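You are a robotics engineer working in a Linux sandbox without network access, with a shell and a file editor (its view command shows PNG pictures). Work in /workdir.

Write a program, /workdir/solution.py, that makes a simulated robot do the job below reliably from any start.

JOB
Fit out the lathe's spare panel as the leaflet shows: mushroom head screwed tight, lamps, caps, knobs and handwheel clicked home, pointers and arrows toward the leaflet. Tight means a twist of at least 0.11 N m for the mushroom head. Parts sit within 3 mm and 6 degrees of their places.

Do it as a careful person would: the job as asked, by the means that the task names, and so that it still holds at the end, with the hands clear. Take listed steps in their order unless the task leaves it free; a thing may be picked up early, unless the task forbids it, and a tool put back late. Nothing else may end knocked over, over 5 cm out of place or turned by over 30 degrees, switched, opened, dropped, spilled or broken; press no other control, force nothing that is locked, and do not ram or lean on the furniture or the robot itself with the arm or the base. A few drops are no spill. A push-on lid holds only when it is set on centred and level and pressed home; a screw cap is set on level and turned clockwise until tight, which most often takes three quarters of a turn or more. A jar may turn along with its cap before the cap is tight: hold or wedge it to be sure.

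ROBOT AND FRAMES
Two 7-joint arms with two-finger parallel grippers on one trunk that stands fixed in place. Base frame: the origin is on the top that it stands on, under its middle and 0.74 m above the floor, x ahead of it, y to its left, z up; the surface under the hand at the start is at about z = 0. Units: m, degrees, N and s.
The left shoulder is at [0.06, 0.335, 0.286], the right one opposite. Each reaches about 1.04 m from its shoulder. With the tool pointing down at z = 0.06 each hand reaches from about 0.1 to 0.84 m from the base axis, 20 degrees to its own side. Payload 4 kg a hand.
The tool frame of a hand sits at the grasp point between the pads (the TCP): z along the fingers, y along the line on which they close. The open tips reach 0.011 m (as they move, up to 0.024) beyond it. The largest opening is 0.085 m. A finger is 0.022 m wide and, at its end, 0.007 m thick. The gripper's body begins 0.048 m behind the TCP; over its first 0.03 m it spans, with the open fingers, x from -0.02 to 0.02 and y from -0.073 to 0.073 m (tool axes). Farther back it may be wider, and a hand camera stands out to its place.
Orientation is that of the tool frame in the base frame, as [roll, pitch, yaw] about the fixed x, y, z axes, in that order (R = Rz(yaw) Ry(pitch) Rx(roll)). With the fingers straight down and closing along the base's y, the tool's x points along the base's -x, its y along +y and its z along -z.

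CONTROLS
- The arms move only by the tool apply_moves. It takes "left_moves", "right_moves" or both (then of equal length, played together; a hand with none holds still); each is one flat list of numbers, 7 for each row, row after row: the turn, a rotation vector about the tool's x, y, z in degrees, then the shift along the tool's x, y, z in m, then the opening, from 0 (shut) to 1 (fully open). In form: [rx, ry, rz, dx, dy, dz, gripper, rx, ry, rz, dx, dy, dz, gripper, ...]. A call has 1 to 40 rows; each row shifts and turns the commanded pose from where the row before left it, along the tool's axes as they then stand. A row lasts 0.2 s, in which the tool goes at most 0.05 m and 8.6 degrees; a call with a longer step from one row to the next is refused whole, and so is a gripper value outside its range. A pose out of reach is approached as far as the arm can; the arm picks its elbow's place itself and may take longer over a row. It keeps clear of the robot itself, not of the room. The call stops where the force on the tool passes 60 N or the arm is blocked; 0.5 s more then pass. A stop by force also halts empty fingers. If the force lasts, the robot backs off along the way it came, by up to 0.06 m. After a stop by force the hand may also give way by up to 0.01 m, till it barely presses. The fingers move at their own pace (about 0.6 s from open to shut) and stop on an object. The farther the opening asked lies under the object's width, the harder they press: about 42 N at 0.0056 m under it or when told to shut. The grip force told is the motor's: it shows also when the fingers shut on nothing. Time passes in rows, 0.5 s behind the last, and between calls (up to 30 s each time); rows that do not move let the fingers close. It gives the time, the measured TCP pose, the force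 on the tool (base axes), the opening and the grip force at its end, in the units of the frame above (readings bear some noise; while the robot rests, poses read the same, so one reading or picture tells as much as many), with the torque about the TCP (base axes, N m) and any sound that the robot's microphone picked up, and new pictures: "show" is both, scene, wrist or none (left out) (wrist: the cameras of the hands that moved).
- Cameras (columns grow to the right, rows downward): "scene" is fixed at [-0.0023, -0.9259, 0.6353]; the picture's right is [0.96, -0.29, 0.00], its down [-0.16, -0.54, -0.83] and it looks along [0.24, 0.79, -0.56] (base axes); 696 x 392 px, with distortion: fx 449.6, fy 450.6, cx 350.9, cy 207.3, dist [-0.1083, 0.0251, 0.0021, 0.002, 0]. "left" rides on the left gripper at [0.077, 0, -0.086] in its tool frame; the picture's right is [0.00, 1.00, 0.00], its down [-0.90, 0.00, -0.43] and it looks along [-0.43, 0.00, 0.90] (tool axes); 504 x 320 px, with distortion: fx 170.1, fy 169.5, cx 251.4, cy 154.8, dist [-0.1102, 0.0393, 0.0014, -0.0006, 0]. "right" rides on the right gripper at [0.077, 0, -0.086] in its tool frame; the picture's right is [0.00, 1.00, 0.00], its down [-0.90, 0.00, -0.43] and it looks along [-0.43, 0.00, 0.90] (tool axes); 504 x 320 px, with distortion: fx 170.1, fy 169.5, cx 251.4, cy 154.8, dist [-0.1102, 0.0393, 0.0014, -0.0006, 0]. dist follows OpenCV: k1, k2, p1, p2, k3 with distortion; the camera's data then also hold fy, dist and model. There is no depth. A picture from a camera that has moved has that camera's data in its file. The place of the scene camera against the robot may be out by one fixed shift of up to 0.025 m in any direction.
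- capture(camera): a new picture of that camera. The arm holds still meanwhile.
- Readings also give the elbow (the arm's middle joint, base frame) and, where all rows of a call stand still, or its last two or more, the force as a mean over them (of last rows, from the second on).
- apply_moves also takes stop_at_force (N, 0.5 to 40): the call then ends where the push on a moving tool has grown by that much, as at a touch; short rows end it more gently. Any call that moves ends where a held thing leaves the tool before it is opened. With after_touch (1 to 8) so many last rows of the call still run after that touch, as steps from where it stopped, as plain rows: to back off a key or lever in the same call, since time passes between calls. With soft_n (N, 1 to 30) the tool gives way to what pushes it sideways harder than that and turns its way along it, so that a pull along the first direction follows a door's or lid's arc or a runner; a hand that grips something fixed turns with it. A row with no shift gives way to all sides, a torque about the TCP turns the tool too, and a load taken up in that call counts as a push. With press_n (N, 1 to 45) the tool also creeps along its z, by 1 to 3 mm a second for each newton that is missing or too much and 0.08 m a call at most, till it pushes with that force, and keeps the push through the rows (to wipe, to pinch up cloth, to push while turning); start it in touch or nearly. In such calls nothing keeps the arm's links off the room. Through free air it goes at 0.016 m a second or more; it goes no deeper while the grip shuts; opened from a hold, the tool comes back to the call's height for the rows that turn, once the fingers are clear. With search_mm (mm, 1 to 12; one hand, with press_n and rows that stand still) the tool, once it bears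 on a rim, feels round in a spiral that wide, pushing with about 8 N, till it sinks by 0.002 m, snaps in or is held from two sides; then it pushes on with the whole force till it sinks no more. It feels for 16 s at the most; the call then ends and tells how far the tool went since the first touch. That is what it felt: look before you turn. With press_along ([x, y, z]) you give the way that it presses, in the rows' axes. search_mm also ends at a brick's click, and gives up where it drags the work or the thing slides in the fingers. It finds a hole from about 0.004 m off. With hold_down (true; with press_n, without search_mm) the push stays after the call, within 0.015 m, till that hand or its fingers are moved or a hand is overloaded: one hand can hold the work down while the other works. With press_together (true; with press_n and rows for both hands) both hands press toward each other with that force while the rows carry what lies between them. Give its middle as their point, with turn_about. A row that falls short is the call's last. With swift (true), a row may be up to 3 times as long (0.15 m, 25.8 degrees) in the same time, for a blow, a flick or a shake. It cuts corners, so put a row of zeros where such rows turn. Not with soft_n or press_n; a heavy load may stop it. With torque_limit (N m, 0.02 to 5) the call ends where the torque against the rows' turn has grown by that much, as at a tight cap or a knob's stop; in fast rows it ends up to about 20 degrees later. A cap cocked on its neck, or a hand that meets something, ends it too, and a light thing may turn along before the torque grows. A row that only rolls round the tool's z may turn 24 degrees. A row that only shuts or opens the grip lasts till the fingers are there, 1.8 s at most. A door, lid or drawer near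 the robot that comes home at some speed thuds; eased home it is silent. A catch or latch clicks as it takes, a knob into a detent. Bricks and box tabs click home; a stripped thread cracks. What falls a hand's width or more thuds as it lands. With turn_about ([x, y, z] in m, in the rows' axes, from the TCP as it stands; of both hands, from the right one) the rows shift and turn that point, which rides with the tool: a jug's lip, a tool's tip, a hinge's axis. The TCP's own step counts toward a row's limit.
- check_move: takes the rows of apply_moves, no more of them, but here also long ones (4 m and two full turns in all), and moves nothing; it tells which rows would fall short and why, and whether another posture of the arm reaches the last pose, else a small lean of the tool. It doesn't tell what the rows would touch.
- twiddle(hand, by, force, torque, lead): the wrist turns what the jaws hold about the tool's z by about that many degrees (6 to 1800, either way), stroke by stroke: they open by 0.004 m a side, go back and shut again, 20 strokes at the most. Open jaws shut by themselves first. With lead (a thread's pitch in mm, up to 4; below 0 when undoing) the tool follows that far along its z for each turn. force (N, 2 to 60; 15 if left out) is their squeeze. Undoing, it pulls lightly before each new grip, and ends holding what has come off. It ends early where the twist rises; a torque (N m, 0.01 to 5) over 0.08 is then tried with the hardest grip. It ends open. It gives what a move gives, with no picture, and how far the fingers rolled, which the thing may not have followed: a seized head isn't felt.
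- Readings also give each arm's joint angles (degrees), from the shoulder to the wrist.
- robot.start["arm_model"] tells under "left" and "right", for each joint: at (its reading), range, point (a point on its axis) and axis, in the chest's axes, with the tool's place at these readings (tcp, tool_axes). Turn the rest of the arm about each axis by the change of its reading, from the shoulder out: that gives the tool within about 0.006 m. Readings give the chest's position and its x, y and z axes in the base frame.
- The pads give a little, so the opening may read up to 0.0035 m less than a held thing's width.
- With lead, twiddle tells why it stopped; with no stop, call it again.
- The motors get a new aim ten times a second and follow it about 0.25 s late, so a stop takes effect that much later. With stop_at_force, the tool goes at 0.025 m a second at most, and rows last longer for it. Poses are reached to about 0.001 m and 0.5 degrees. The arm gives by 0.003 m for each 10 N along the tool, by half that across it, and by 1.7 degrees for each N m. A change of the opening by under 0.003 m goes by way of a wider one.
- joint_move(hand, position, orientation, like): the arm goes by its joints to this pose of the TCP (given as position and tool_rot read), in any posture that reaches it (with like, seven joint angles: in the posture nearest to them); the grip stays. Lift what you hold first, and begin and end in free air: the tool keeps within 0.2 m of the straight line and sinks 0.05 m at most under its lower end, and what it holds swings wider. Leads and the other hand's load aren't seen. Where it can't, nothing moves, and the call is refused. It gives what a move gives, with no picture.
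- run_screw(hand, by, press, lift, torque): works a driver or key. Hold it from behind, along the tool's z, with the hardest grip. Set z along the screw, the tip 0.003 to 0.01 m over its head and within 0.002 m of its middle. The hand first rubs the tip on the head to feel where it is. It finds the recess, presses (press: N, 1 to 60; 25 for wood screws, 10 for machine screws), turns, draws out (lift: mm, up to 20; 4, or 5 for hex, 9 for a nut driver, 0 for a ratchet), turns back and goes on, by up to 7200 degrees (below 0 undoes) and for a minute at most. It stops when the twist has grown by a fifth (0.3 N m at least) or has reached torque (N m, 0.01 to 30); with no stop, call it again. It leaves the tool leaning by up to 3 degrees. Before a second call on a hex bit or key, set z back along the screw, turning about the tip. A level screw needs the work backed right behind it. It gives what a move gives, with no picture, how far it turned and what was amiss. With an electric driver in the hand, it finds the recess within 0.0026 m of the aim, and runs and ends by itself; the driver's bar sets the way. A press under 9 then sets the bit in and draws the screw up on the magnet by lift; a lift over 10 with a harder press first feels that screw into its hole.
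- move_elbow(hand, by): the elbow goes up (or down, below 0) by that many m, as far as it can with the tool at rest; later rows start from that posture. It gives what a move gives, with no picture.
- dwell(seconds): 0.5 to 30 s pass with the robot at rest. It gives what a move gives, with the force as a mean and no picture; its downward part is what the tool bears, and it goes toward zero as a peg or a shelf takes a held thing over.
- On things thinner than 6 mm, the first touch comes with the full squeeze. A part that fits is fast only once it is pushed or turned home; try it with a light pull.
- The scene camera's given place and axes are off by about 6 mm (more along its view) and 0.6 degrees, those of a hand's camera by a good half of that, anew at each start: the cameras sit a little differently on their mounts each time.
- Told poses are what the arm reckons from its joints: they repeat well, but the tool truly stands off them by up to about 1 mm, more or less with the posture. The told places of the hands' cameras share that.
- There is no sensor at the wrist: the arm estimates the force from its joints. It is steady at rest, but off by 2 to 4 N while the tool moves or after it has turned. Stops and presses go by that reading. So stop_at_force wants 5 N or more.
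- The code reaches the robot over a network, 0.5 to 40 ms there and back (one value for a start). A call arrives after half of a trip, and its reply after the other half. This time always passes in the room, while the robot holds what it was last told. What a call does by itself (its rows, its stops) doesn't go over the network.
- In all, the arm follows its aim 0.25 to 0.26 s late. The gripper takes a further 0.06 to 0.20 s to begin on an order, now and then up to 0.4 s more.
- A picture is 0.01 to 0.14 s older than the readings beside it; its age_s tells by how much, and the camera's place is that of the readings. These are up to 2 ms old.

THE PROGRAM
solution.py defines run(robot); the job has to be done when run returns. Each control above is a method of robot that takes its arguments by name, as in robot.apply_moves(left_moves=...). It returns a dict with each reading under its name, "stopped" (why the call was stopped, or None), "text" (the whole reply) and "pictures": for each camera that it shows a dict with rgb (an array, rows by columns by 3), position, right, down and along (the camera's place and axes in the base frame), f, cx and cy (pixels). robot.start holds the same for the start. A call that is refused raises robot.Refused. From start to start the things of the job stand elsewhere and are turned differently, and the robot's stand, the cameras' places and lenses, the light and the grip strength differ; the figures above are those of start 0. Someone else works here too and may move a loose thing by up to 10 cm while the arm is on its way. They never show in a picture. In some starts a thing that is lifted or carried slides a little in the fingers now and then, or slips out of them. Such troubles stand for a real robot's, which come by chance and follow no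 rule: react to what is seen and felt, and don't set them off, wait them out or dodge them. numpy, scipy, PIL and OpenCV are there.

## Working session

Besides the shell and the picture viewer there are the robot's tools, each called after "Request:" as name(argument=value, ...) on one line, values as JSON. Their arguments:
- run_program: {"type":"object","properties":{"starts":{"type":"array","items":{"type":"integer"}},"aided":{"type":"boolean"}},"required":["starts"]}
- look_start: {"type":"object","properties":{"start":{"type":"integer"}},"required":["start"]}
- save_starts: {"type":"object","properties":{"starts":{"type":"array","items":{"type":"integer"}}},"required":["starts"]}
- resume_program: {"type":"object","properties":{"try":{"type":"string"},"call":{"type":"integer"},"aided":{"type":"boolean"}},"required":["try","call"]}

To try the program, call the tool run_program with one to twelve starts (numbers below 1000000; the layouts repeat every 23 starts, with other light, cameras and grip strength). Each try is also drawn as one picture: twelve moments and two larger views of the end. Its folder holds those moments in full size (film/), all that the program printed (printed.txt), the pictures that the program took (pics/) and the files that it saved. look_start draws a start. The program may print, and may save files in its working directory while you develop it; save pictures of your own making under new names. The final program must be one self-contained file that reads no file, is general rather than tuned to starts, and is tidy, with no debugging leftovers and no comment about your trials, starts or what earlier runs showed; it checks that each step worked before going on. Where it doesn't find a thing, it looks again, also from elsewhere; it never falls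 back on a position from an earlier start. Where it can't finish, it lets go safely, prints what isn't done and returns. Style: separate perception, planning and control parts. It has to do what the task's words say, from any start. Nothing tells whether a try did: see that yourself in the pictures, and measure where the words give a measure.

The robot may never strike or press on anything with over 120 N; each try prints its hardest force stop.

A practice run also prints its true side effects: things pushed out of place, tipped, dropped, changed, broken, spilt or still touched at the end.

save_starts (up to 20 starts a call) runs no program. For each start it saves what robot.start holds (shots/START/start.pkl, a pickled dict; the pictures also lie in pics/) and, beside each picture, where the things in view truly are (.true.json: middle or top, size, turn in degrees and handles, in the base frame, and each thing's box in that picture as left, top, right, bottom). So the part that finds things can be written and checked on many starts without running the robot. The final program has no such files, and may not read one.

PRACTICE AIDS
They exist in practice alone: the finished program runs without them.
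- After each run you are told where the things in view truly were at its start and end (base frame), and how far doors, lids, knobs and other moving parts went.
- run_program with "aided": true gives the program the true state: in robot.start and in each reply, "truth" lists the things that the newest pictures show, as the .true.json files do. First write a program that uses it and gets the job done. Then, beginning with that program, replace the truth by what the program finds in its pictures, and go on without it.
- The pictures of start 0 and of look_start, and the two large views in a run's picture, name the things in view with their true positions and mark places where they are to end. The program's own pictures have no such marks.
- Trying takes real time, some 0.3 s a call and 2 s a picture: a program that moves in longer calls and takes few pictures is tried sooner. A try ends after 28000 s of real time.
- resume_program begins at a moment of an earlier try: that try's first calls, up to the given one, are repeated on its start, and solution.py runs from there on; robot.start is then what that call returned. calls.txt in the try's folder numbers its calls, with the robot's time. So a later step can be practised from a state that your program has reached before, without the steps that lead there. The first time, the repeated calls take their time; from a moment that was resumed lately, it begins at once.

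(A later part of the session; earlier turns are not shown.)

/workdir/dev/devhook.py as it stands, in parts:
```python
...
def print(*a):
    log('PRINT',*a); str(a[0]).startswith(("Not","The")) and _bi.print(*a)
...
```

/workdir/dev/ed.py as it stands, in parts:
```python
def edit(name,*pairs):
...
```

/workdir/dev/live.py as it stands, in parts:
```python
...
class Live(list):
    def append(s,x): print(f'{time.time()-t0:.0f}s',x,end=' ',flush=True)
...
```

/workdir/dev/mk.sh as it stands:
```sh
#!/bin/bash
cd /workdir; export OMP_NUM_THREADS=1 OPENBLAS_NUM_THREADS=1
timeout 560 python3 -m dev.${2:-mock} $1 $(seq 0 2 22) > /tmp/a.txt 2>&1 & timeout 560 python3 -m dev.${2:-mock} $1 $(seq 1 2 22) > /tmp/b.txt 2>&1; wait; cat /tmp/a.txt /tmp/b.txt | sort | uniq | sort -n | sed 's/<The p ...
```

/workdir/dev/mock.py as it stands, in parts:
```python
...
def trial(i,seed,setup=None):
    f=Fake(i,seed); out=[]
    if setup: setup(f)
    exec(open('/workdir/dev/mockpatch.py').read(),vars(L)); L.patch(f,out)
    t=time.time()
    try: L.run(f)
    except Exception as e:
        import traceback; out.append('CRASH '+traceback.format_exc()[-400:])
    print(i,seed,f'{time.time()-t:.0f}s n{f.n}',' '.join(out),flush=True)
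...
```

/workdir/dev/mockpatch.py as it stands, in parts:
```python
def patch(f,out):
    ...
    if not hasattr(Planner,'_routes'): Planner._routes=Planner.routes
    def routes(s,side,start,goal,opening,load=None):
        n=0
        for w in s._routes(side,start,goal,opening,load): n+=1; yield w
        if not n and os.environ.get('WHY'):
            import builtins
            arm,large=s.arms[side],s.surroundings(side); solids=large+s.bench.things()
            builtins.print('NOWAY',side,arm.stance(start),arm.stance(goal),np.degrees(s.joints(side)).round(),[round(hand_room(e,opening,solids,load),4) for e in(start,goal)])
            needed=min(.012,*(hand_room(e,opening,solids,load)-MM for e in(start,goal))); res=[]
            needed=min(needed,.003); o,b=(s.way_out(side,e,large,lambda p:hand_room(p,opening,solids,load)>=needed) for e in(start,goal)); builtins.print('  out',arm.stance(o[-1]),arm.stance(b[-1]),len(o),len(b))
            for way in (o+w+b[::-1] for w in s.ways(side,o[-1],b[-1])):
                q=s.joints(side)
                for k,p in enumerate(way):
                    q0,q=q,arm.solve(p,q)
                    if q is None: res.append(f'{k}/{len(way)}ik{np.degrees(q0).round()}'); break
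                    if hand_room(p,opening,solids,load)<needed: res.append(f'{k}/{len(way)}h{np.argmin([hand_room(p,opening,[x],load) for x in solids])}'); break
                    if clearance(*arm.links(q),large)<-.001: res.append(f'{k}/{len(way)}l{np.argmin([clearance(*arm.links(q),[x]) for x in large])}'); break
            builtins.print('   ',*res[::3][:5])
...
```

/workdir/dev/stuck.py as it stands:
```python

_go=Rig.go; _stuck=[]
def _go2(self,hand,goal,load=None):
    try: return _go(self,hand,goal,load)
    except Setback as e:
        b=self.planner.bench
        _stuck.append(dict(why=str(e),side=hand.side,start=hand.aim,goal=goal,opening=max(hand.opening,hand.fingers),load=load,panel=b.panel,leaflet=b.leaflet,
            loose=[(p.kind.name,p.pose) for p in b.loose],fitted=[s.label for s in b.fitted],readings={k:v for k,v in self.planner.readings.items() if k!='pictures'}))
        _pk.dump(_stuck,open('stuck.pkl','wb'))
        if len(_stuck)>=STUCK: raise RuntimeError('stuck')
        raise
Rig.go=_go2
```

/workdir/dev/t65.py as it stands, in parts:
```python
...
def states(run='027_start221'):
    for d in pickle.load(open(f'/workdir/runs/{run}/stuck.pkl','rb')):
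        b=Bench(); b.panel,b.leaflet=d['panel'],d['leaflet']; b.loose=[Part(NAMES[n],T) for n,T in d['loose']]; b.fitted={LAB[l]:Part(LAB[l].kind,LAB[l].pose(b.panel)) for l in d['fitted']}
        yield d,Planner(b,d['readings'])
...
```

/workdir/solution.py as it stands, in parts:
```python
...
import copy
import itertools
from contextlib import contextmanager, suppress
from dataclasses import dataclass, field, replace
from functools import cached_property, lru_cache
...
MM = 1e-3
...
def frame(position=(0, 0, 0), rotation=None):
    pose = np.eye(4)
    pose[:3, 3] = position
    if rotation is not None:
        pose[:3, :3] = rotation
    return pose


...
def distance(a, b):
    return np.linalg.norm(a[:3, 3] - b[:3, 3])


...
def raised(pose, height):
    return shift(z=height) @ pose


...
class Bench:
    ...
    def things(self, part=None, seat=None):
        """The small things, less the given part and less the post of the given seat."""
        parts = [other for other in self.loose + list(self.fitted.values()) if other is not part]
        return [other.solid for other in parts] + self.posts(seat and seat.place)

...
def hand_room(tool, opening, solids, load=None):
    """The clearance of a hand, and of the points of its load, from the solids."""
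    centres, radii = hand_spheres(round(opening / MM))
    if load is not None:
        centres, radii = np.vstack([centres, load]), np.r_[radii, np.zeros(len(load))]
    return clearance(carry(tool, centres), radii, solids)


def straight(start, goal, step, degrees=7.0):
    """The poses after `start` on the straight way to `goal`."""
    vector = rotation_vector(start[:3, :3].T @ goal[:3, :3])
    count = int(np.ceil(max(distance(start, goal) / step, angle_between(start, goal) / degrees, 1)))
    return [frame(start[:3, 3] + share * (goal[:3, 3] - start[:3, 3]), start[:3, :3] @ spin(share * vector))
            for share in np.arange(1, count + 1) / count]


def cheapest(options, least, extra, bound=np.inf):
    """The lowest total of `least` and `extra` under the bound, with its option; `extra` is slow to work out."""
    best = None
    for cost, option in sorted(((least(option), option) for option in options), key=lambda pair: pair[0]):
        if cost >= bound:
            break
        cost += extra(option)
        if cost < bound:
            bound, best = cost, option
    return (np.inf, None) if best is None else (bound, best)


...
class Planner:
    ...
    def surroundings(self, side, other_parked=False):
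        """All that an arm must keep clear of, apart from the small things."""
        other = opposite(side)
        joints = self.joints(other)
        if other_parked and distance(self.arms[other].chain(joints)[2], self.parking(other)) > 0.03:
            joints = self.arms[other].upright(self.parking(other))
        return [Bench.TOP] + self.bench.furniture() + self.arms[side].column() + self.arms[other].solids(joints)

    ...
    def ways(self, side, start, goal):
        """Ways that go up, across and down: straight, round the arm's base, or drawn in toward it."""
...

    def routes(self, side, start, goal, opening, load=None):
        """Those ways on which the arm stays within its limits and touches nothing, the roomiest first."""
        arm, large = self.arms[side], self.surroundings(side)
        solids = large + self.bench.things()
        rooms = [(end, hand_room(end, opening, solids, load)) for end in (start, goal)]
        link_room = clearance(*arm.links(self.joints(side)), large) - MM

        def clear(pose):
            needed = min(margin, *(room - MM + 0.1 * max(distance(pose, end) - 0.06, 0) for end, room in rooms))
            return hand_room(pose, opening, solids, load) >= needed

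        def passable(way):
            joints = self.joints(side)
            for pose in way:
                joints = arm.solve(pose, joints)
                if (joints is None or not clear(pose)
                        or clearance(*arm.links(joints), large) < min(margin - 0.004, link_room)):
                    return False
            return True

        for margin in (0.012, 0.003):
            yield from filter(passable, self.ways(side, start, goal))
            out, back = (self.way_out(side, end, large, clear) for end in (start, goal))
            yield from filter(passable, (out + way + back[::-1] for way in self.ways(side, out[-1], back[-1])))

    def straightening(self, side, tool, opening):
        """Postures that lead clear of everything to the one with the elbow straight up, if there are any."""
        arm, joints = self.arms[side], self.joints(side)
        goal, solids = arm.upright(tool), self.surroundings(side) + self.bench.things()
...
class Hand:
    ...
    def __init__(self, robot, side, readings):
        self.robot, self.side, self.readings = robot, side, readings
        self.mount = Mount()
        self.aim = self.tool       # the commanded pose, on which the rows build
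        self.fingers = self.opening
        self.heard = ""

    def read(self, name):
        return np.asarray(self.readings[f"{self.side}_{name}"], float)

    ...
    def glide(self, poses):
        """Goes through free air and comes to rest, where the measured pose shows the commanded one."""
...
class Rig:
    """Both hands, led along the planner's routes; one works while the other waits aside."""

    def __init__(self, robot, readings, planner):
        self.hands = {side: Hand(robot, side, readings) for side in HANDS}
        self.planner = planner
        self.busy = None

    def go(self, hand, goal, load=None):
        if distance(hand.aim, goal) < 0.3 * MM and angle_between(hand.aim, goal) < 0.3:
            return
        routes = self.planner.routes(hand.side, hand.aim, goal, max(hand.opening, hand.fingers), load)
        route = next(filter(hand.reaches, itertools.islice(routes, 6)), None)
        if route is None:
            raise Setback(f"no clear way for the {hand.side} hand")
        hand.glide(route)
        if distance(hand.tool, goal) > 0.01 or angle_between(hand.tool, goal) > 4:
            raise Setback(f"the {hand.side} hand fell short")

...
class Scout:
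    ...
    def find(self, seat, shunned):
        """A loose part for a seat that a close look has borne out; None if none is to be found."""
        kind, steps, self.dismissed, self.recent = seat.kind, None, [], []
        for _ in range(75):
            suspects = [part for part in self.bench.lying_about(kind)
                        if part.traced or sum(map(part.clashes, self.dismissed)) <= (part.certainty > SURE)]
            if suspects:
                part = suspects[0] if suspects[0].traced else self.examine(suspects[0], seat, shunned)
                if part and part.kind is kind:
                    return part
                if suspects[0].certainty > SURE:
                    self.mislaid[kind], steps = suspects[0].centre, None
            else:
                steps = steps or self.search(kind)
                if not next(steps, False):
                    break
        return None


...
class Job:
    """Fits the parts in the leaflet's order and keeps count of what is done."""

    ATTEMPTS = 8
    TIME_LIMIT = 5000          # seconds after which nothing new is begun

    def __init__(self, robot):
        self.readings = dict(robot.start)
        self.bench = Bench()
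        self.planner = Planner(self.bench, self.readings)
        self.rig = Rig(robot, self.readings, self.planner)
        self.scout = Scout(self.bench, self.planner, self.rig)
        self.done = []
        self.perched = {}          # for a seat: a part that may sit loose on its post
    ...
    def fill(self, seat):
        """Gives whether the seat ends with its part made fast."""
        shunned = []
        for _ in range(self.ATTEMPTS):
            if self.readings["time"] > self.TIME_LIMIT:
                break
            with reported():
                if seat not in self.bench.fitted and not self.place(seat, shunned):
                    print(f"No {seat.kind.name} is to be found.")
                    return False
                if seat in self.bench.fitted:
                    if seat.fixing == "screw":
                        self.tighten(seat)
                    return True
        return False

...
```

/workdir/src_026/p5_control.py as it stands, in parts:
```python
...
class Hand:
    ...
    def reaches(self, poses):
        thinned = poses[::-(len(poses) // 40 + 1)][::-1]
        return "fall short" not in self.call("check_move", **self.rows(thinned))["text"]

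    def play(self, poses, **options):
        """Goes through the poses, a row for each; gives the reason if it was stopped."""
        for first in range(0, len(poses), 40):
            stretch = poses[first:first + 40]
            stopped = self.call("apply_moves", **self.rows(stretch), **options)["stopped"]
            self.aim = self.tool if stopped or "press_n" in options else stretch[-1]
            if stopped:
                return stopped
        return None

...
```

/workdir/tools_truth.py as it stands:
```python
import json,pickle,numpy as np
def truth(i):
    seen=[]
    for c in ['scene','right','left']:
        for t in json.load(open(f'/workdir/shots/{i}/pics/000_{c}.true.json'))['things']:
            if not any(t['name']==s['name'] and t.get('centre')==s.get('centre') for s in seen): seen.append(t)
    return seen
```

```bash
cd /workdir && python - <<'E'
from dev.ed import edit
edit('p0',("import itertools\n","import itertools\nimport time\n"))
edit('p4a',("def cheapest(",'''def retreats(start, trail):
    """Ever longer ways back along the poses by which a hand has come."""
    way, far = [start], 0.05
    for pose in reversed(trail):
        way = way + straight(way[-1], pose, 0.015)
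        if distance(pose, start) > far:
            far += 0.05
            yield way


def cheapest('''))
edit('p4b',("def routes(self, side, start, goal, opening, load=None):","def routes(self, side, start, goal, opening, load, trail):"),
("""            yield from filter(passable, (out + way + back[::-1] for way in self.ways(side, out[-1], back[-1])))
""","""            yield from filter(passable, (out + way + back[::-1] for way in self.ways(side, out[-1], back[-1])))
        margin = 0.0
        for out in itertools.takewhile(passable, itertools.islice(retreats(start, trail), 5)):
            yield from filter(passable, (out + way for way in self.ways(side, out[-1], goal)))
"""))
edit('p5',("""        self.heard = ""

    def read""","""        self.heard = ""
        self.trail = []            # the poses of its routes so far

    def read"""),
("max(hand.opening, hand.fingers), load)","max(hand.opening, hand.fingers), load, hand.trail)"),
("        hand.glide(route)\n","        hand.glide(route)\n        hand.trail += route\n"),
('''one works while the other waits aside."""

''','''one works while the other waits aside."""

    TIME_LIMIT, THINKING_LIMIT = 5000, 1500    # seconds after which nothing new is begun

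'''),
("""        self.busy = None

""","""        self.busy = None
        self.readings, self.begun = readings, time.process_time()

    @property
    def out_of_time(self):
        return self.readings["time"] > self.TIME_LIMIT or time.process_time() - self.begun > self.THINKING_LIMIT

"""))
edit('p6',("""    TIME_LIMIT = 5000          # seconds after which nothing new is begun
""",""),
("""            if self.readings["time"] > self.TIME_LIMIT:""","""            if self.rig.out_of_time:"""),
("""        for _ in range(75):
""","""        for _ in range(75):
            if self.rig.out_of_time:
                break
"""))
s=open('dev/mockpatch.py').read()
s=s.replace("def routes(s,side,start,goal,opening,load=None):","def routes(s,side,start,goal,opening,load,trail):").replace("s._routes(side,start,goal,opening,load)","s._routes(side,start,goal,opening,load,trail)")
open('dev/mockpatch.py','w').write(s)
E
cat > dev/t66.py <<'E'
from dev.t65 import *
d,s=list(states())[1]
side,start,goal,opening,load=(d[k] for k in('side','start','goal','opening','load'))
E=lambda p,r:frame(np.array(p)*MM,Rotation.from_euler('xyz',r,degrees=True).as_matrix())
a,b,c=E([225.6,-129,200],[180,0,39.3]),E([46.2,-141.4,74.2],[180,0,-70]),E([3.8,-211.2,78.3],[180,-9.7,-70])
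trail=straight(a,raised(b,.125),.035)+straight(raised(b,.125),b,.025)+straight(b,c,.035)
for o,l in((opening,load),(.072,None),(.085,None)):
    t=time.time(); r=next(s.routes(side,start,goal,o,l,trail),None); S=s.surroundings(side)+s.bench.things()
    print(time.time()-t, r and (len(r),[round(hand_room(p,o,S,l)*1e3) for p in r]))
E
OMP_NUM_THREADS=1 timeout 200 python -m dev.t66; (cat src/p*.py dev/devhook.py dev/stuck.py; echo "STUCK=8; LIMIT=1500") > solution.py; export OMP_NUM_THREADS=1; timeout 150 python -m dev.mock 0 14 & timeout 150 python -m dev.mock 0 22; wait
```

```text
2.4848127365112305 (19, [4, 2, 6, 10, 13, 17, 16, 7, 7, 20, 20, 20, 20, 20, 20, 20, 20, 20, 20])
2.479217529296875 (19, [4, 2, 6, 10, 13, 17, 16, 7, 7, 20, 20, 20, 20, 20, 20, 20, 20, 20, 20])
2.6487059593200684 (19, [4, 2, 6, 10, 13, 17, 16, 7, 7, 20, 20, 20, 20, 20, 20, 20, 20, 20, 20])
22 0 23s n241 Rt10 L Lt-10 L L L R L R L L Lt20 <The panel is fitted out.>
14 0 43s n248 R Lt10 L R R R L Rt-10 Lt10 R Rt-30 Rt-42 <The panel is fitted out.>
```

```bash
cd /workdir && sed -i 's/TIME_LIMIT, THINKING_LIMIT = 5000, 1500/TIME_LIMIT, THINKING_LIMIT = 5000, 3000/' src/p5_control.py && cat src/p*.py > solution.py && awk 'length>120' solution.py; dev/mk.sh 1
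```

```text
0 1 17s n225 R Rt-10 R R L L Lt-10 L Lt-10a4 R R Rt-10 
1 1 38s n239 Ra-4 R L Rt-30a-4 Rt-30a-4 L L L L L L Rt-30 
3 1 25s n232 R R L R R R R R La4 Rt-20 Rt10 L 
5 1 29s n253 L R Rt10 R L L Rt-20a4 L R Rt-30 L L 
7 1 32s n237 R Rt-10 L L L R R Lt-10 Rt-10 L Rt-20ph Rt-20 
9 1 32s n235 L R Rt10 Lt-10 Lt-10 R R L L Lt-10h L Lt-10 
11 1 65s n238 L R L Rt-20a-4 Rt10 R R L Lt-20 L R La4 
13 1 40s n259 R L Rt-10 R L L R Rt-10 Rt-10 Rt-10 Lt-20h Rt-10 
15 1 24s n231 L L R Rt-10 R Rt-10a4 R R R L L R 
17 1 27s n253 Rt10 L R Rt20a4 R L R Lt10 L R L Lt10 
19 1 33s n238 Rt-10 Rt-10 R R R Lt-10 L Rt-42a-4 Lt-10 Rt-30 R Rt-10 
21 1 30s n247 R Rt-20a-4 R R R R R L Lt-10a7STAGE L R R Rt-10 
```

```bash
cd /workdir && rm -rf src_028 && cp -r src src_028 && sed -i "s/L.patch(f,out)$/L.patch(f,out); Rig.THINKING_LIMIT=150/" dev/mock.py && export OMP_NUM_THREADS=1 OPENBLAS_NUM_THREADS=1 && (setsid nohup sh -c 'timeout 1500 python3 -m dev.mock 1 $(seq 2 2 22); timeout 700 python3 -m dev.mock 3 $(seq 0 22)' > /tmp/m1.txt 2>&1 &) ; (setsid nohup timeout 1500 python3 -m dev.mock 2 $(seq 0 22) > /tmp/m2.txt 2>&1 &) ; cmp solution.py <(cat src/p*.py) && echo clean
```

```text
clean
```

Request:
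run_program(starts=[244,229,228,230,231,233,234,235,236,237,238,239])

```text
start 244: the program ran to its end; ended at 897 s after 384 calls; force stops 0; side effects: none; picture: runs/028_start244/film.png
truly, at the start (base frame, m): stop collar middle [0.218, 0.297, 0.005], turned -63.0 degrees; scale ring middle [0.003, -0.216, 0.005], turned 166.0 degrees; mushroom head middle [0.255, 0.113, 0.014], turned 38.0 degrees; pilot lamp middle [0.109, 0.044, 0.011], turned 59.0 degrees; button cap middle [0.231, 0.214, 0.015], turned -78.0 degrees; pilot lamp middle [0.117, 0.078, 0.011], turned 153.0 degrees; button cap middle [0.081, -0.105, 0.015], turned 75.0 degrees; mode knob middle [0.354, -0.495, 0.013], turned -57.0 degrees; feed knob middle [0.104, -0.476, 0.013], turned -94.0 degrees; jog key cap middle [0.451, -0.402, 0.008], turned -53.0 degrees; reset key cap middle [0.235, -0.369, 0.008], turned 136.0 degrees; handwheel middle [0.024, -0.427, 0.015], turned -21.0 degrees; leaflet middle [0.488, -0.048, 0.133], turned -85.0 degrees
truly, at the end (base frame, m): stop collar middle [0.279, -0.042, 0.05], turned -93.0 degrees; scale ring middle [0.224, -0.255, 0.05], turned -33.0 degrees; mushroom head middle [0.279, -0.042, 0.073], turned 30.0 degrees; button cap middle [0.2, -0.038, 0.062], turned -87.0 degrees; button cap middle [0.2, -0.094, 0.062], turned 95.0 degrees; mode knob middle [0.281, -0.118, 0.062], turned -90.0 degrees; feed knob middle [0.281, -0.186, 0.062], turned -90.0 degrees; jog key cap middle [0.2, -0.146, 0.056], turned -90.0 degrees; reset key cap middle [0.2, -0.192, 0.056], turned -90.0 degrees; handwheel middle [0.225, -0.255, 0.072], turned -90.0 degrees
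The panel is fitted out.

start 229: the program ran to its end; ended at 2496 s after 1033 calls; force stops 0; side effects: none; picture: runs/028_start229/film.png
truly, at the start (base frame, m): stop collar middle [0.017, 0.206, 0.005], turned -175.0 degrees; scale ring middle [0.079, -0.145, 0.005], turned -122.0 degrees; mushroom head middle [0.31, 0.328, 0.014], turned -45.0 degrees; pilot lamp middle [0.332, 0.108, 0.011], turned 84.0 degrees; button cap middle [0.433, 0.224, 0.015], turned -41.0 degrees; pilot lamp middle [0.104, -0.039, 0.011], turned -74.0 degrees; button cap middle [0.141, 0.165, 0.015], turned -72.0 degrees; mode knob middle [0.176, -0.227, 0.013], turned -116.0 degrees; feed knob middle [0.258, -0.33, 0.013], turned -133.0 degrees; jog key cap middle [0.287, -0.276, 0.008], turned 163.0 degrees; reset key cap middle [0.39, -0.457, 0.008], turned -12.0 degrees; handwheel middle [0.294, -0.405, 0.015], turned -49.0 degrees; leaflet middle [0.484, -0.094, 0.133], turned -84.0 degrees; notebook middle [0.57, 0.45, 0.007], turned -96.0 degrees
truly, at the end (base frame, m): stop collar middle [0.279, 0.058, 0.05], turned 115.0 degrees; scale ring middle [0.224, -0.155, 0.05], turned -99.0 degrees; mushroom head middle [0.279, 0.058, 0.073], turned -54.0 degrees; button cap middle [0.2, 0.062, 0.062], turned -31.0 degrees; button cap middle [0.2, 0.006, 0.062], turned -72.0 degrees; mode knob middle [0.281, -0.018, 0.062], turned -90.0 degrees; feed knob middle [0.281, -0.086, 0.062], turned -90.0 degrees; jog key cap middle [0.2, -0.046, 0.056], turned -90.0 degrees; reset key cap middle [0.2, -0.092, 0.056], turned -90.0 degrees; handwheel middle [0.294, -0.405, 0.015], turned -49.0 degrees
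Setback: the fingers do not have the stop collar
Setback: the fingers do not have the scale ring
Setback: the left hand fell short
No scale ring is to be found.
Setback: stopped in row 8 (right hand): the held thing left the tool; the commanded pose is now the measured one
Setback: stopped in row 8 (right hand): the held thing left the tool; the commanded pose is now the measured one
No scale ring is to be found.
Not done: scale ring, handwheel

start 228: the program ran to its end; ended at 892 s after 419 calls; force stops 0; side effects: none; picture: runs/028_start228/film.png
truly, at the start (base frame, m): stop collar middle [0.357, 0.228, 0.005], turned -175.0 degrees; scale ring middle [0.134, -0.449, 0.005], turned 151.0 degrees; mushroom head middle [0.126, 0.022, 0.014], turned 68.0 degrees; pilot lamp middle [0.558, 0.127, 0.011], turned 38.0 degrees; button cap middle [0.213, -0.006, 0.015], turned -173.0 degrees; pilot lamp middle [0.429, 0.161, 0.011], turned 89.0 degrees; button cap middle [0.357, -0.009, 0.015], turned -111.0 degrees; mode knob middle [0.407, -0.316, 0.013], turned -156.0 degrees; feed knob middle [0.38, -0.586, 0.013], turned -153.0 degrees; jog key cap middle [0.16, -0.146, 0.008], turned 73.0 degrees; reset key cap middle [0.157, -0.279, 0.008], turned -98.0 degrees; handwheel middle [0.213, -0.554, 0.015], turned 169.0 degrees; leaflet middle [0.58, -0.153, 0.133], turned -97.0 degrees; notebook middle [0.62, 0.3, 0.007], turned -96.0 degrees
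truly, at the end (base frame, m): stop collar middle [0.329, -0.092, 0.05], turned 164.0 degrees; scale ring middle [0.275, -0.305, 0.05], turned -139.0 degrees; mushroom head middle [0.329, -0.092, 0.073], turned -51.0 degrees; button cap middle [0.25, -0.088, 0.062], turned 177.0 degrees; button cap middle [0.25, -0.144, 0.062], turned -112.0 degrees; mode knob middle [0.331, -0.168, 0.062], turned -90.0 degrees; feed knob middle [0.331, -0.236, 0.062], turned -91.0 degrees; jog key cap middle [0.25, -0.196, 0.056], turned -90.0 degrees; reset key cap middle [0.25, -0.242, 0.056], turned -91.0 degrees; handwheel middle [0.275, -0.305, 0.072], turned -90.0 degrees
The panel is fitted out.

start 230: the program ran to its end; ended at 882 s after 377 calls; force stops 0; side effects: none; picture: runs/028_start230/film.png
truly, at the start (base frame, m): stop collar middle [0.469, 0.061, 0.005], turned -146.0 degrees; scale ring middle [0.368, -0.449, 0.005], turned 178.0 degrees; mushroom head middle [0.302, 0.032, 0.014], turned 161.0 degrees; pilot lamp middle [0.353, 0.169, 0.011], turned -171.0 degrees; button cap middle [0.416, 0.227, 0.015], turned -103.0 degrees; pilot lamp middle [0.204, -0.182, 0.011], turned -9.0 degrees; button cap middle [0.137, 0.123, 0.015], turned 76.0 degrees; mode knob middle [0.387, -0.547, 0.013], turned 79.0 degrees; feed knob middle [0.356, -0.371, 0.013], turned 116.0 degrees; jog key cap middle [0.138, -0.135, 0.008], turned -32.0 degrees; reset key cap middle [0.404, -0.168, 0.008], turned -173.0 degrees; handwheel middle [0.259, -0.462, 0.015], turned 5.0 degrees; leaflet middle [0.572, -0.225, 0.133], turned -81.0 degrees; notebook middle [0.62, 0.3, 0.007], turned -96.0 degrees
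truly, at the end (base frame, m): stop collar middle [0.33, -0.092, 0.05], turned -147.0 degrees; scale ring middle [0.275, -0.305, 0.05], turned -152.0 degrees; mushroom head middle [0.329, -0.092, 0.073], turned 142.0 degrees; button cap middle [0.25, -0.088, 0.062], turned -152.0 degrees; button cap middle [0.25, -0.144, 0.062], turned 37.0 degrees; mode knob middle [0.331, -0.168, 0.062], turned -91.0 degrees; feed knob middle [0.331, -0.236, 0.062], turned -89.0 degrees; jog key cap middle [0.25, -0.196, 0.056], turned -90.0 degrees; reset key cap middle [0.25, -0.242, 0.056], turned -89.0 degrees; handwheel middle [0.275, -0.305, 0.072], turned -89.0 degrees; spring pusher middle [0.21, 0.99, 0.026], turned -90.0 degrees
The panel is fitted out.

start 231: the program ran to its end; ended at 978 s after 398 calls; force stops 0; side effects: none; picture: runs/028_start231/film.png
truly, at the start (base frame, m): stop collar middle [0.115, -0.016, 0.005], turned -100.0 degrees; scale ring middle [0.492, -0.305, 0.005], turned -175.0 degrees; mushroom head middle [0.347, 0.35, 0.014], turned 67.0 degrees; pilot lamp middle [0.111, 0.228, 0.011], turned -147.0 degrees; button cap middle [0.455, 0.268, 0.015], turned -64.0 degrees; pilot lamp middle [0.157, 0.327, 0.011], turned -146.0 degrees; button cap middle [0.317, 0.427, 0.015], turned -18.0 degrees; mode knob middle [0.112, -0.173, 0.013], turned -124.0 degrees; feed knob middle [0.383, -0.287, 0.013], turned -33.0 degrees; jog key cap middle [0.401, -0.174, 0.008], turned 120.0 degrees; reset key cap middle [0.232, -0.222, 0.008], turned -117.0 degrees; handwheel middle [0.212, -0.427, 0.015], turned -21.0 degrees; leaflet middle [0.544, 0.014, 0.133], turned -86.0 degrees; notebook middle [0.62, 0.5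, 0.007], turned -96.0 degrees
truly, at the end (base frame, m): stop collar middle [0.329, 0.108, 0.05], turned -140.0 degrees; scale ring middle [0.275, -0.105, 0.05], turned -125.0 degrees; mushroom head middle [0.329, 0.108, 0.073], turned 28.0 degrees; button cap middle [0.25, 0.112, 0.062], turned -24.0 degrees; button cap middle [0.25, 0.056, 0.062], turned -98.0 degrees; mode knob middle [0.331, 0.032, 0.062], turned -90.0 degrees; feed knob middle [0.331, -0.036, 0.062], turned -90.0 degrees; jog key cap middle [0.25, 0.004, 0.056], turned -90.0 degrees; reset key cap middle [0.25, -0.042, 0.056], turned -89.0 degrees; handwheel middle [0.275, -0.105, 0.072], turned -90.0 degrees
The panel is fitted out.

start 233: the program ran to its end; ended at 1175 s after 503 calls; force stops 0; side effects: none; picture: runs/028_start233/film.png
truly, at the start (base frame, m): stop collar middle [0.039, 0.121, 0.005], turned -49.0 degrees; scale ring middle [0.453, -0.248, 0.005], turned -120.0 degrees; mushroom head middle [0.386, 0.294, 0.014], turned 58.0 degrees; pilot lamp middle [0.373, 0.216, 0.011], turned -125.0 degrees; button cap middle [0.116, 0.066, 0.015], turned 83.0 degrees; pilot lamp middle [0.458, 0.084, 0.011], turned -20.0 degrees; button cap middle [0.418, -0.028, 0.015], turned 155.0 degrees; mode knob middle [0.318, -0.45, 0.013], turned 22.0 degrees; feed knob middle [0.289, -0.377, 0.013], turned 53.0 degrees; jog key cap middle [0.369, -0.212, 0.008], turned -19.0 degrees; reset key cap middle [0.123, -0.102, 0.008], turned 137.0 degrees; handwheel middle [0.204, -0.26, 0.015], turned 29.0 degrees; leaflet middle [0.585, 0.031, 0.133], turned -91.0 degrees; notebook middle [0.62, 0.5, 0.007], turned -96.0 degrees
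truly, at the end (base frame, m): stop collar middle [0.33, 0.108, 0.05], turned -79.0 degrees; scale ring middle [0.275, -0.105, 0.05], turned -76.0 degrees; mushroom head middle [0.329, 0.108, 0.073], turned 35.0 degrees; button cap middle [0.25, 0.112, 0.062], turned 73.0 degrees; button cap middle [0.25, 0.056, 0.062], turned 54.0 degrees; feed knob middle [0.331, -0.036, 0.062], turned -89.0 degrees; jog key cap middle [0.25, 0.004, 0.056], turned -91.0 degrees; reset key cap middle [0.25, -0.042, 0.056], turned -90.0 degrees; handwheel middle [0.275, -0.105, 0.072], turned -90.0 degrees
Setback: stopped in row 8 (right hand): the held thing left the tool; the commanded pose is now the measured one
Setback: stopped in row 20 (left hand): the held thing left the tool; the commanded pose is now the measured one
The panel is fitted out.

start 234: the program ran to its end; ended at 993 s after 411 calls; force stops 0; side effects: none; picture: runs/028_start234/film.png
truly, at the start (base frame, m): stop collar middle [0.105, 0.216, 0.005], turned -71.0 degrees; scale ring middle [0.172, -0.254, 0.005], turned 82.0 degrees; mushroom head middle [0.277, 0.194, 0.014], turned -156.0 degrees; pilot lamp middle [0.35, 0.308, 0.011], turned -86.0 degrees; button cap middle [0.14, 0.055, 0.015], turned -96.0 degrees; pilot lamp middle [0.393, 0.158, 0.011], turned 20.0 degrees; button cap middle [0.381, 0.243, 0.015], turned 86.0 degrees; mode knob middle [0.332, -0.368, 0.013], turned 101.0 degrees; feed knob middle [0.111, -0.403, 0.013], turned -164.0 degrees; jog key cap middle [0.397, -0.296, 0.008], turned -60.0 degrees; reset key cap middle [0.235, -0.344, 0.008], turned 132.0 degrees; handwheel middle [0.435, -0.513, 0.015], turned -117.0 degrees; leaflet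 middle [0.541, -0.075, 0.133], turned -91.0 degrees; notebook middle [0.62, 0.4, 0.007], turned -96.0 degrees
truly, at the end (base frame, m): stop collar middle [0.329, 0.008, 0.05], turned -5.0 degrees; scale ring middle [0.275, -0.205, 0.05], turned 142.0 degrees; mushroom head middle [0.329, 0.008, 0.073], turned -134.0 degrees; button cap middle [0.25, 0.012, 0.062], turned -87.0 degrees; button cap middle [0.25, -0.044, 0.062], turned 45.0 degrees; mode knob middle [0.331, -0.068, 0.062], turned -90.0 degrees; feed knob middle [0.331, -0.136, 0.062], turned -86.0 degrees; reset key cap middle [0.25, -0.142, 0.056], turned -90.0 degrees; handwheel middle [0.275, -0.205, 0.072], turned -90.0 degrees
Setback: the fingers met something beside the stop collar
The panel is fitted out.

start 235: the program ran to its end; ended at 1092 s after 444 calls; force stops 0; side effects: none; picture: runs/028_start235/film.png
truly, at the start (base frame, m): stop collar middle [0.341, 0.287, 0.005], turned 166.0 degrees; scale ring middle [0.478, -0.323, 0.005], turned 80.0 degrees; mushroom head middle [0.289, 0.361, 0.014], turned 101.0 degrees; pilot lamp middle [0.067, 0.084, 0.011], turned -163.0 degrees; button cap middle [0.191, -0.006, 0.015], turned -165.0 degrees; pilot lamp middle [0.162, -0.069, 0.011], turned -17.0 degrees; button cap middle [0.157, 0.318, 0.015], turned 102.0 degrees; mode knob middle [0.181, -0.343, 0.013], turned 48.0 degrees; feed knob middle [0.128, -0.166, 0.013], turned 40.0 degrees; jog key cap middle [0.224, -0.222, 0.008], turned 154.0 degrees; reset key cap middle [0.521, -0.387, 0.008], turned 76.0 degrees; handwheel middle [0.291, -0.288, 0.015], turned 46.0 degrees; leaflet middle [0.545, 0.008, 0.133], turned -79.0 degrees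; notebook middle [0.62, 0.5, 0.007], turned -96.0 degrees
truly, at the end (base frame, m): stop collar middle [0.329, 0.108, 0.05], turned 136.0 degrees; scale ring middle [0.275, -0.105, 0.05], turned 129.0 degrees; mushroom head middle [0.329, 0.108, 0.073], turned 93.0 degrees; button cap middle [0.25, 0.112, 0.062], turned -95.0 degrees; button cap middle [0.25, 0.056, 0.062], turned -179.0 degrees; mode knob middle [0.331, 0.032, 0.062], turned -90.0 degrees; feed knob middle [0.331, -0.036, 0.062], turned -90.0 degrees; jog key cap middle [0.25, 0.004, 0.056], turned -90.0 degrees; reset key cap middle [0.25, -0.042, 0.056], turned -90.0 degrees; handwheel middle [0.275, -0.105, 0.072], turned -90.0 degrees
Setback: the fingers do not have the mode knob
The panel is fitted out.

start 236: the program ran to its end; ended at 885 s after 378 calls; force stops 0; side effects: none; picture: runs/028_start236/film.png
truly, at the start (base frame, m): stop collar middle [0.134, 0.192, 0.005], turned -171.0 degrees; scale ring middle [0.163, -0.149, 0.005], turned 96.0 degrees; mushroom head middle [0.156, -0.034, 0.014], turned 145.0 degrees; pilot lamp middle [0.262, 0.093, 0.011], turned -51.0 degrees; button cap middle [0.345, 0.326, 0.015], turned -103.0 degrees; pilot lamp middle [0.195, 0.035, 0.011], turned 134.0 degrees; button cap middle [0.4, 0.218, 0.015], turned 76.0 degrees; mode knob middle [0.419, -0.336, 0.013], turned -153.0 degrees; feed knob middle [0.245, -0.317, 0.013], turned 98.0 degrees; jog key cap middle [0.378, -0.43, 0.008], turned 132.0 degrees; reset key cap middle [0.164, -0.359, 0.008], turned 5.0 degrees; handwheel middle [0.178, -0.246, 0.015], turned 160.0 degrees; leaflet middle [0.581, -0.093, 0.133], turned -83.0 degrees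; notebook middle [0.62, 0.4, 0.007], turned -96.0 degrees
truly, at the end (base frame, m): stop collar middle [0.329, 0.008, 0.05], turned 179.0 degrees; scale ring middle [0.275, -0.204, 0.05], turned 56.0 degrees; mushroom head middle [0.329, 0.008, 0.073], turned 139.0 degrees; button cap middle [0.25, 0.012, 0.062], turned -162.0 degrees; button cap middle [0.25, -0.044, 0.062], turned 37.0 degrees; mode knob middle [0.331, -0.068, 0.062], turned -90.0 degrees; feed knob middle [0.331, -0.136, 0.062], turned -90.0 degrees; jog key cap middle [0.25, -0.096, 0.056], turned -90.0 degrees; reset key cap middle [0.25, -0.142, 0.056], turned -90.0 degrees; handwheel middle [0.275, -0.205, 0.072], turned -91.0 degrees
The panel is fitted out.

start 237: the program ran to its end; ended at 972 s after 409 calls; force stops 0; side effects: none; picture: runs/028_start237/film.png
truly, at the start (base frame, m): stop collar middle [0.491, 0.101, 0.005], turned -51.0 degrees; scale ring middle [0.368, -0.457, 0.005], turned 36.0 degrees; pilot lamp middle [0.284, 0.026, 0.011], turned 7.0 degrees; button cap middle [0.286, 0.248, 0.015], turned -84.0 degrees; pilot lamp middle [0.131, -0.149, 0.011], turned 78.0 degrees; button cap middle [0.393, 0.175, 0.015], turned 56.0 degrees; mode knob middle [0.185, -0.131, 0.013], turned 93.0 degrees; feed knob middle [0.164, -0.543, 0.013], turned 25.0 degrees; jog key cap middle [0.146, -0.213, 0.008], turned 162.0 degrees; reset key cap middle [0.275, -0.484, 0.008], turned -90.0 degrees; handwheel middle [0.085, -0.553, 0.015], turned 6.0 degrees; leaflet middle [0.547, -0.183, 0.133], turned -90.0 degrees; notebook middle [0.62, 0.3, 0.007], turned -96.0 degrees
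truly, at the end (base frame, m): stop collar middle [0.329, -0.092, 0.05], turned -71.0 degrees; scale ring middle [0.275, -0.305, 0.05], turned 66.0 degrees; mushroom head middle [0.329, -0.092, 0.073], turned -21.0 degrees; button cap middle [0.25, -0.088, 0.062], turned -105.0 degrees; button cap middle [0.25, -0.144, 0.062], turned 36.0 degrees; mode knob middle [0.331, -0.168, 0.062], turned -90.0 degrees; feed knob middle [0.331, -0.236, 0.062], turned -90.0 degrees; jog key cap middle [0.25, -0.196, 0.056], turned -89.0 degrees; reset key cap middle [0.25, -0.242, 0.056], turned -90.0 degrees; handwheel middle [0.275, -0.305, 0.072], turned -90.0 degrees
The panel is fitted out.

start 238: the program ran to its end; ended at 846 s after 377 calls; force stops 0; side effects: none; picture: runs/028_start238/film.png
truly, at the start (base frame, m): stop collar middle [0.539, 0.279, 0.005], turned -88.0 degrees; scale ring middle [0.305, -0.228, 0.005], turned 113.0 degrees; mushroom head middle [0.399, 0.192, 0.014], turned 163.0 degrees; pilot lamp middle [0.104, 0.04, 0.011], turned 91.0 degrees; button cap middle [0.313, 0.244, 0.015], turned 110.0 degrees; pilot lamp middle [0.158, -0.013, 0.011], turned -134.0 degrees; button cap middle [0.326, 0.349, 0.015], turned 133.0 degrees; mode knob middle [0.157, -0.277, 0.013], turned -177.0 degrees; feed knob middle [0.287, -0.323, 0.013], turned -37.0 degrees; jog key cap middle [0.21, -0.254, 0.008], turned 87.0 degrees; reset key cap middle [0.213, -0.372, 0.008], turned -127.0 degrees; handwheel middle [0.372, -0.42, 0.015], turned 172.0 degrees; leaflet middle [0.557, -0.007, 0.133], turned -87.0 degrees; notebook middle [0.62, 0.5, 0.007], turned -96.0 degrees
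truly, at the end (base frame, m): stop collar middle [0.329, 0.108, 0.05], turned 142.0 degrees; scale ring middle [0.274, -0.105, 0.05], turned 124.0 degrees; mushroom head middle [0.329, 0.108, 0.073], turned 144.0 degrees; button cap middle [0.25, 0.112, 0.062], turned 110.0 degrees; button cap middle [0.25, 0.056, 0.062], turned 123.0 degrees; mode knob middle [0.331, 0.032, 0.062], turned -94.0 degrees; feed knob middle [0.331, -0.036, 0.062], turned -90.0 degrees; jog key cap middle [0.25, 0.004, 0.056], turned -90.0 degrees; reset key cap middle [0.25, -0.042, 0.056], turned -89.0 degrees; handwheel middle [0.275, -0.105, 0.072], turned -91.0 degrees
The panel is fitted out.

start 239: the program ran to its end; ended at 935 s after 407 calls; force stops 0; side effects: none; picture: runs/028_start239/film.png
truly, at the start (base frame, m): stop collar middle [0.329, 0.335, 0.005], turned 46.0 degrees; scale ring middle [0.385, -0.343, 0.005], turned -141.0 degrees; mushroom head middle [0.174, 0.39, 0.014], turned 80.0 degrees; pilot lamp middle [0.316, 0.447, 0.011], turned -13.0 degrees; button cap middle [0.087, 0.2, 0.015], turned 159.0 degrees; pilot lamp middle [0.287, 0.41, 0.011], turned 31.0 degrees; button cap middle [0.36, 0.256, 0.015], turned -6.0 degrees; mode knob middle [0.124, -0.185, 0.013], turned 115.0 degrees; feed knob middle [0.138, -0.123, 0.013], turned -164.0 degrees; jog key cap middle [0.234, -0.172, 0.008], turned -34.0 degrees; reset key cap middle [0.17, -0.058, 0.008], turned -97.0 degrees; handwheel middle [0.223, -0.288, 0.015], turned 20.0 degrees; leaflet middle [0.51, -0.047, 0.133], turned -88.0 degrees; notebook middle [0.62, 0.5, 0.007], turned -96.0 degrees
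truly, at the end (base frame, m): stop collar middle [0.329, 0.108, 0.05], turned 11.0 degrees; scale ring middle [0.275, -0.105, 0.05], turned -53.0 degrees; mushroom head middle [0.329, 0.108, 0.073], turned 172.0 degrees; button cap middle [0.25, 0.112, 0.062], turned -150.0 degrees; button cap middle [0.25, 0.056, 0.062], turned -5.0 degrees; mode knob middle [0.331, 0.032, 0.062], turned -90.0 degrees; feed knob middle [0.331, -0.036, 0.062], turned -90.0 degrees; jog key cap middle [0.25, 0.004, 0.056], turned -90.0 degrees; reset key cap middle [0.25, -0.042, 0.056], turned -90.0 degrees; handwheel middle [0.275, -0.105, 0.072], turned -90.0 degrees
Setback: stopped in row 8 (right hand): the held thing left the tool; the commanded pose is now the measured one
The panel is fitted out.
```

```bash
cd /workdir; cat /tmp/m1.txt /tmp/m2.txt | sed 's/<The panel is fitted out.>//; s/Setback: //g' > /tmp/m.txt; wc -l < /tmp/m.txt; grep -E '<|CRASH' /tmp/m.txt | python -c "
import sys,re
for l in sys.stdin: print(re.sub(r'(<[^>]*> )\1+',r'\1x ',l.strip())[:330])"; cat > dev/t67.py <<'E'
import glob,json,cv2,numpy as np
fs=sorted(glob.glob('/workdir/runs/028_start229/pics/*.png'),key=lambda f:int(f.split('/')[-1].split('_')[0]))
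fs=[f for f in fs if 95<int(f.split('/')[-1].split('_')[0])<215][:28]
ims=[]
for f in fs:
    im=cv2.resize(cv2.imread(f),(315,200)); j=json.load(open(f[:-3]+'json'))
    cv2.putText(im,f.split('/')[-1][:5]+' '+str(np.round(np.array(j['position'])*1e3).astype(int)),(3,14),0,.45,(0,255,255)); ims.append(im)
ims+=[0*ims[0]]*(-len(ims)%4)
cv2.imwrite('/workdir/v/a.png',np.vstack([np.hstack(ims[i:i+4]) for i in range(0,len(ims),4)]))
E
python dev/t67.py
```

```text
2
```

View /workdir/v/a.png

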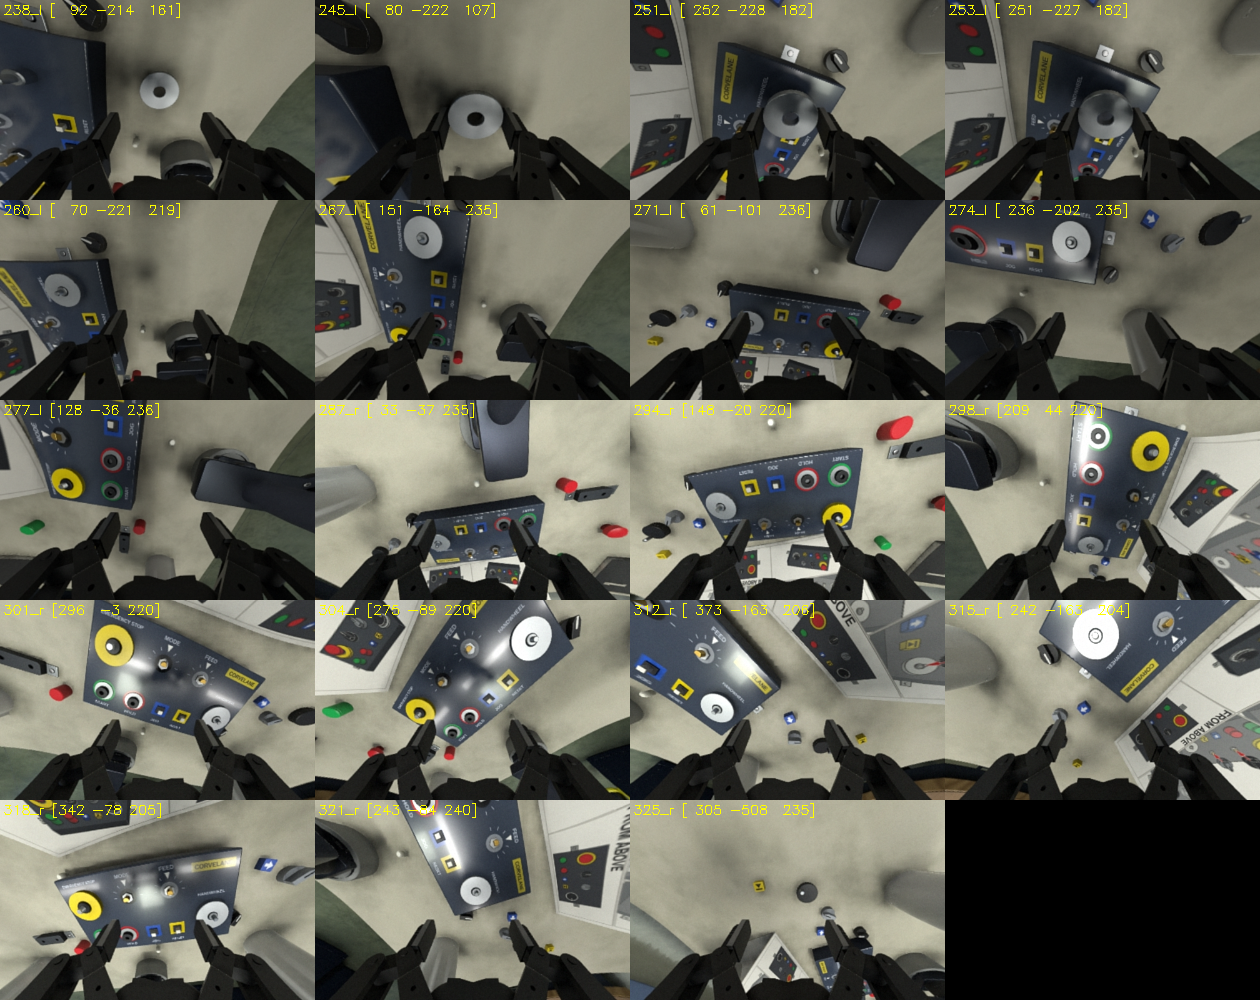

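```bash
cd /workdir; cat /tmp/m1.txt /tmp/m2.txt | cut -c1-200; sed -n '228,300p' runs/028_start229/calls.txt | sed 's/apply_moves/a/; s/check_move/c/; s/ s / /' | tr '\n' '|'; sed -i 's/95<int\(.*\)<215\]\[:28\]/228<int\1<330][:20]/' dev/t67.py && python dev/t67.py
```

```text
bash: line 246: setsid: command not found
bash: line 246: setsid: command not found
228 536.9 a|229 536.9 capture|230 537.2 c|231 541.5 a|232 541.5 capture|233 543.0 c|234 549.5 a|235 549.6 capture|236 550.9 c|237 555.2 a|238 555.2 capture|239 556.7 c|240 565.2 a|241 565.9 a|242 568.1 joint_move|243 570.3 joint_move|244 570.4 c|245 579.1 a|246 580.8 a|247 580.8 capture|248 581.8 c|249 584.1 a|250 586.3 joint_move|251 588.4 joint_move|252 588.4 c|253 591.5 a|254 591.6 capture|255 592.0 c|256 595.7 a|257 595.7 capture|258 596.2 c|259 600.3 a|260 600.4 capture|261 600.9 c|262 604.5 a|263 604.6 capture|264 634.6 c|265 637.1 a|266 639.4 joint_move|267 641.6 joint_move|268 641.7 c|269 647.0 a|270 647.0 capture|271 648.0 c|272 651.9 a|273 651.9 capture|274 652.7 c|275 658.2 a|276 658.2 capture|277 659.1 c|278 663.2 a|279 663.2 capture|280 665.9 c|281 672.4 a|282 672.4 capture|283 673.2 c|284 675.6 a|285 677.5 joint_move|286 679.2 joint_move|287 679.3 c|288 687.8 a|289 690.1 a|290 690.1 capture|291 691.4 c|292 693.7 a|293 695.6 joint_move|294 697.5 joint_move|295 697.6 c|296 702.4 a|297 702.4 capture|298 703.3 c|299 710.6 a|300 710.6 capture|
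```

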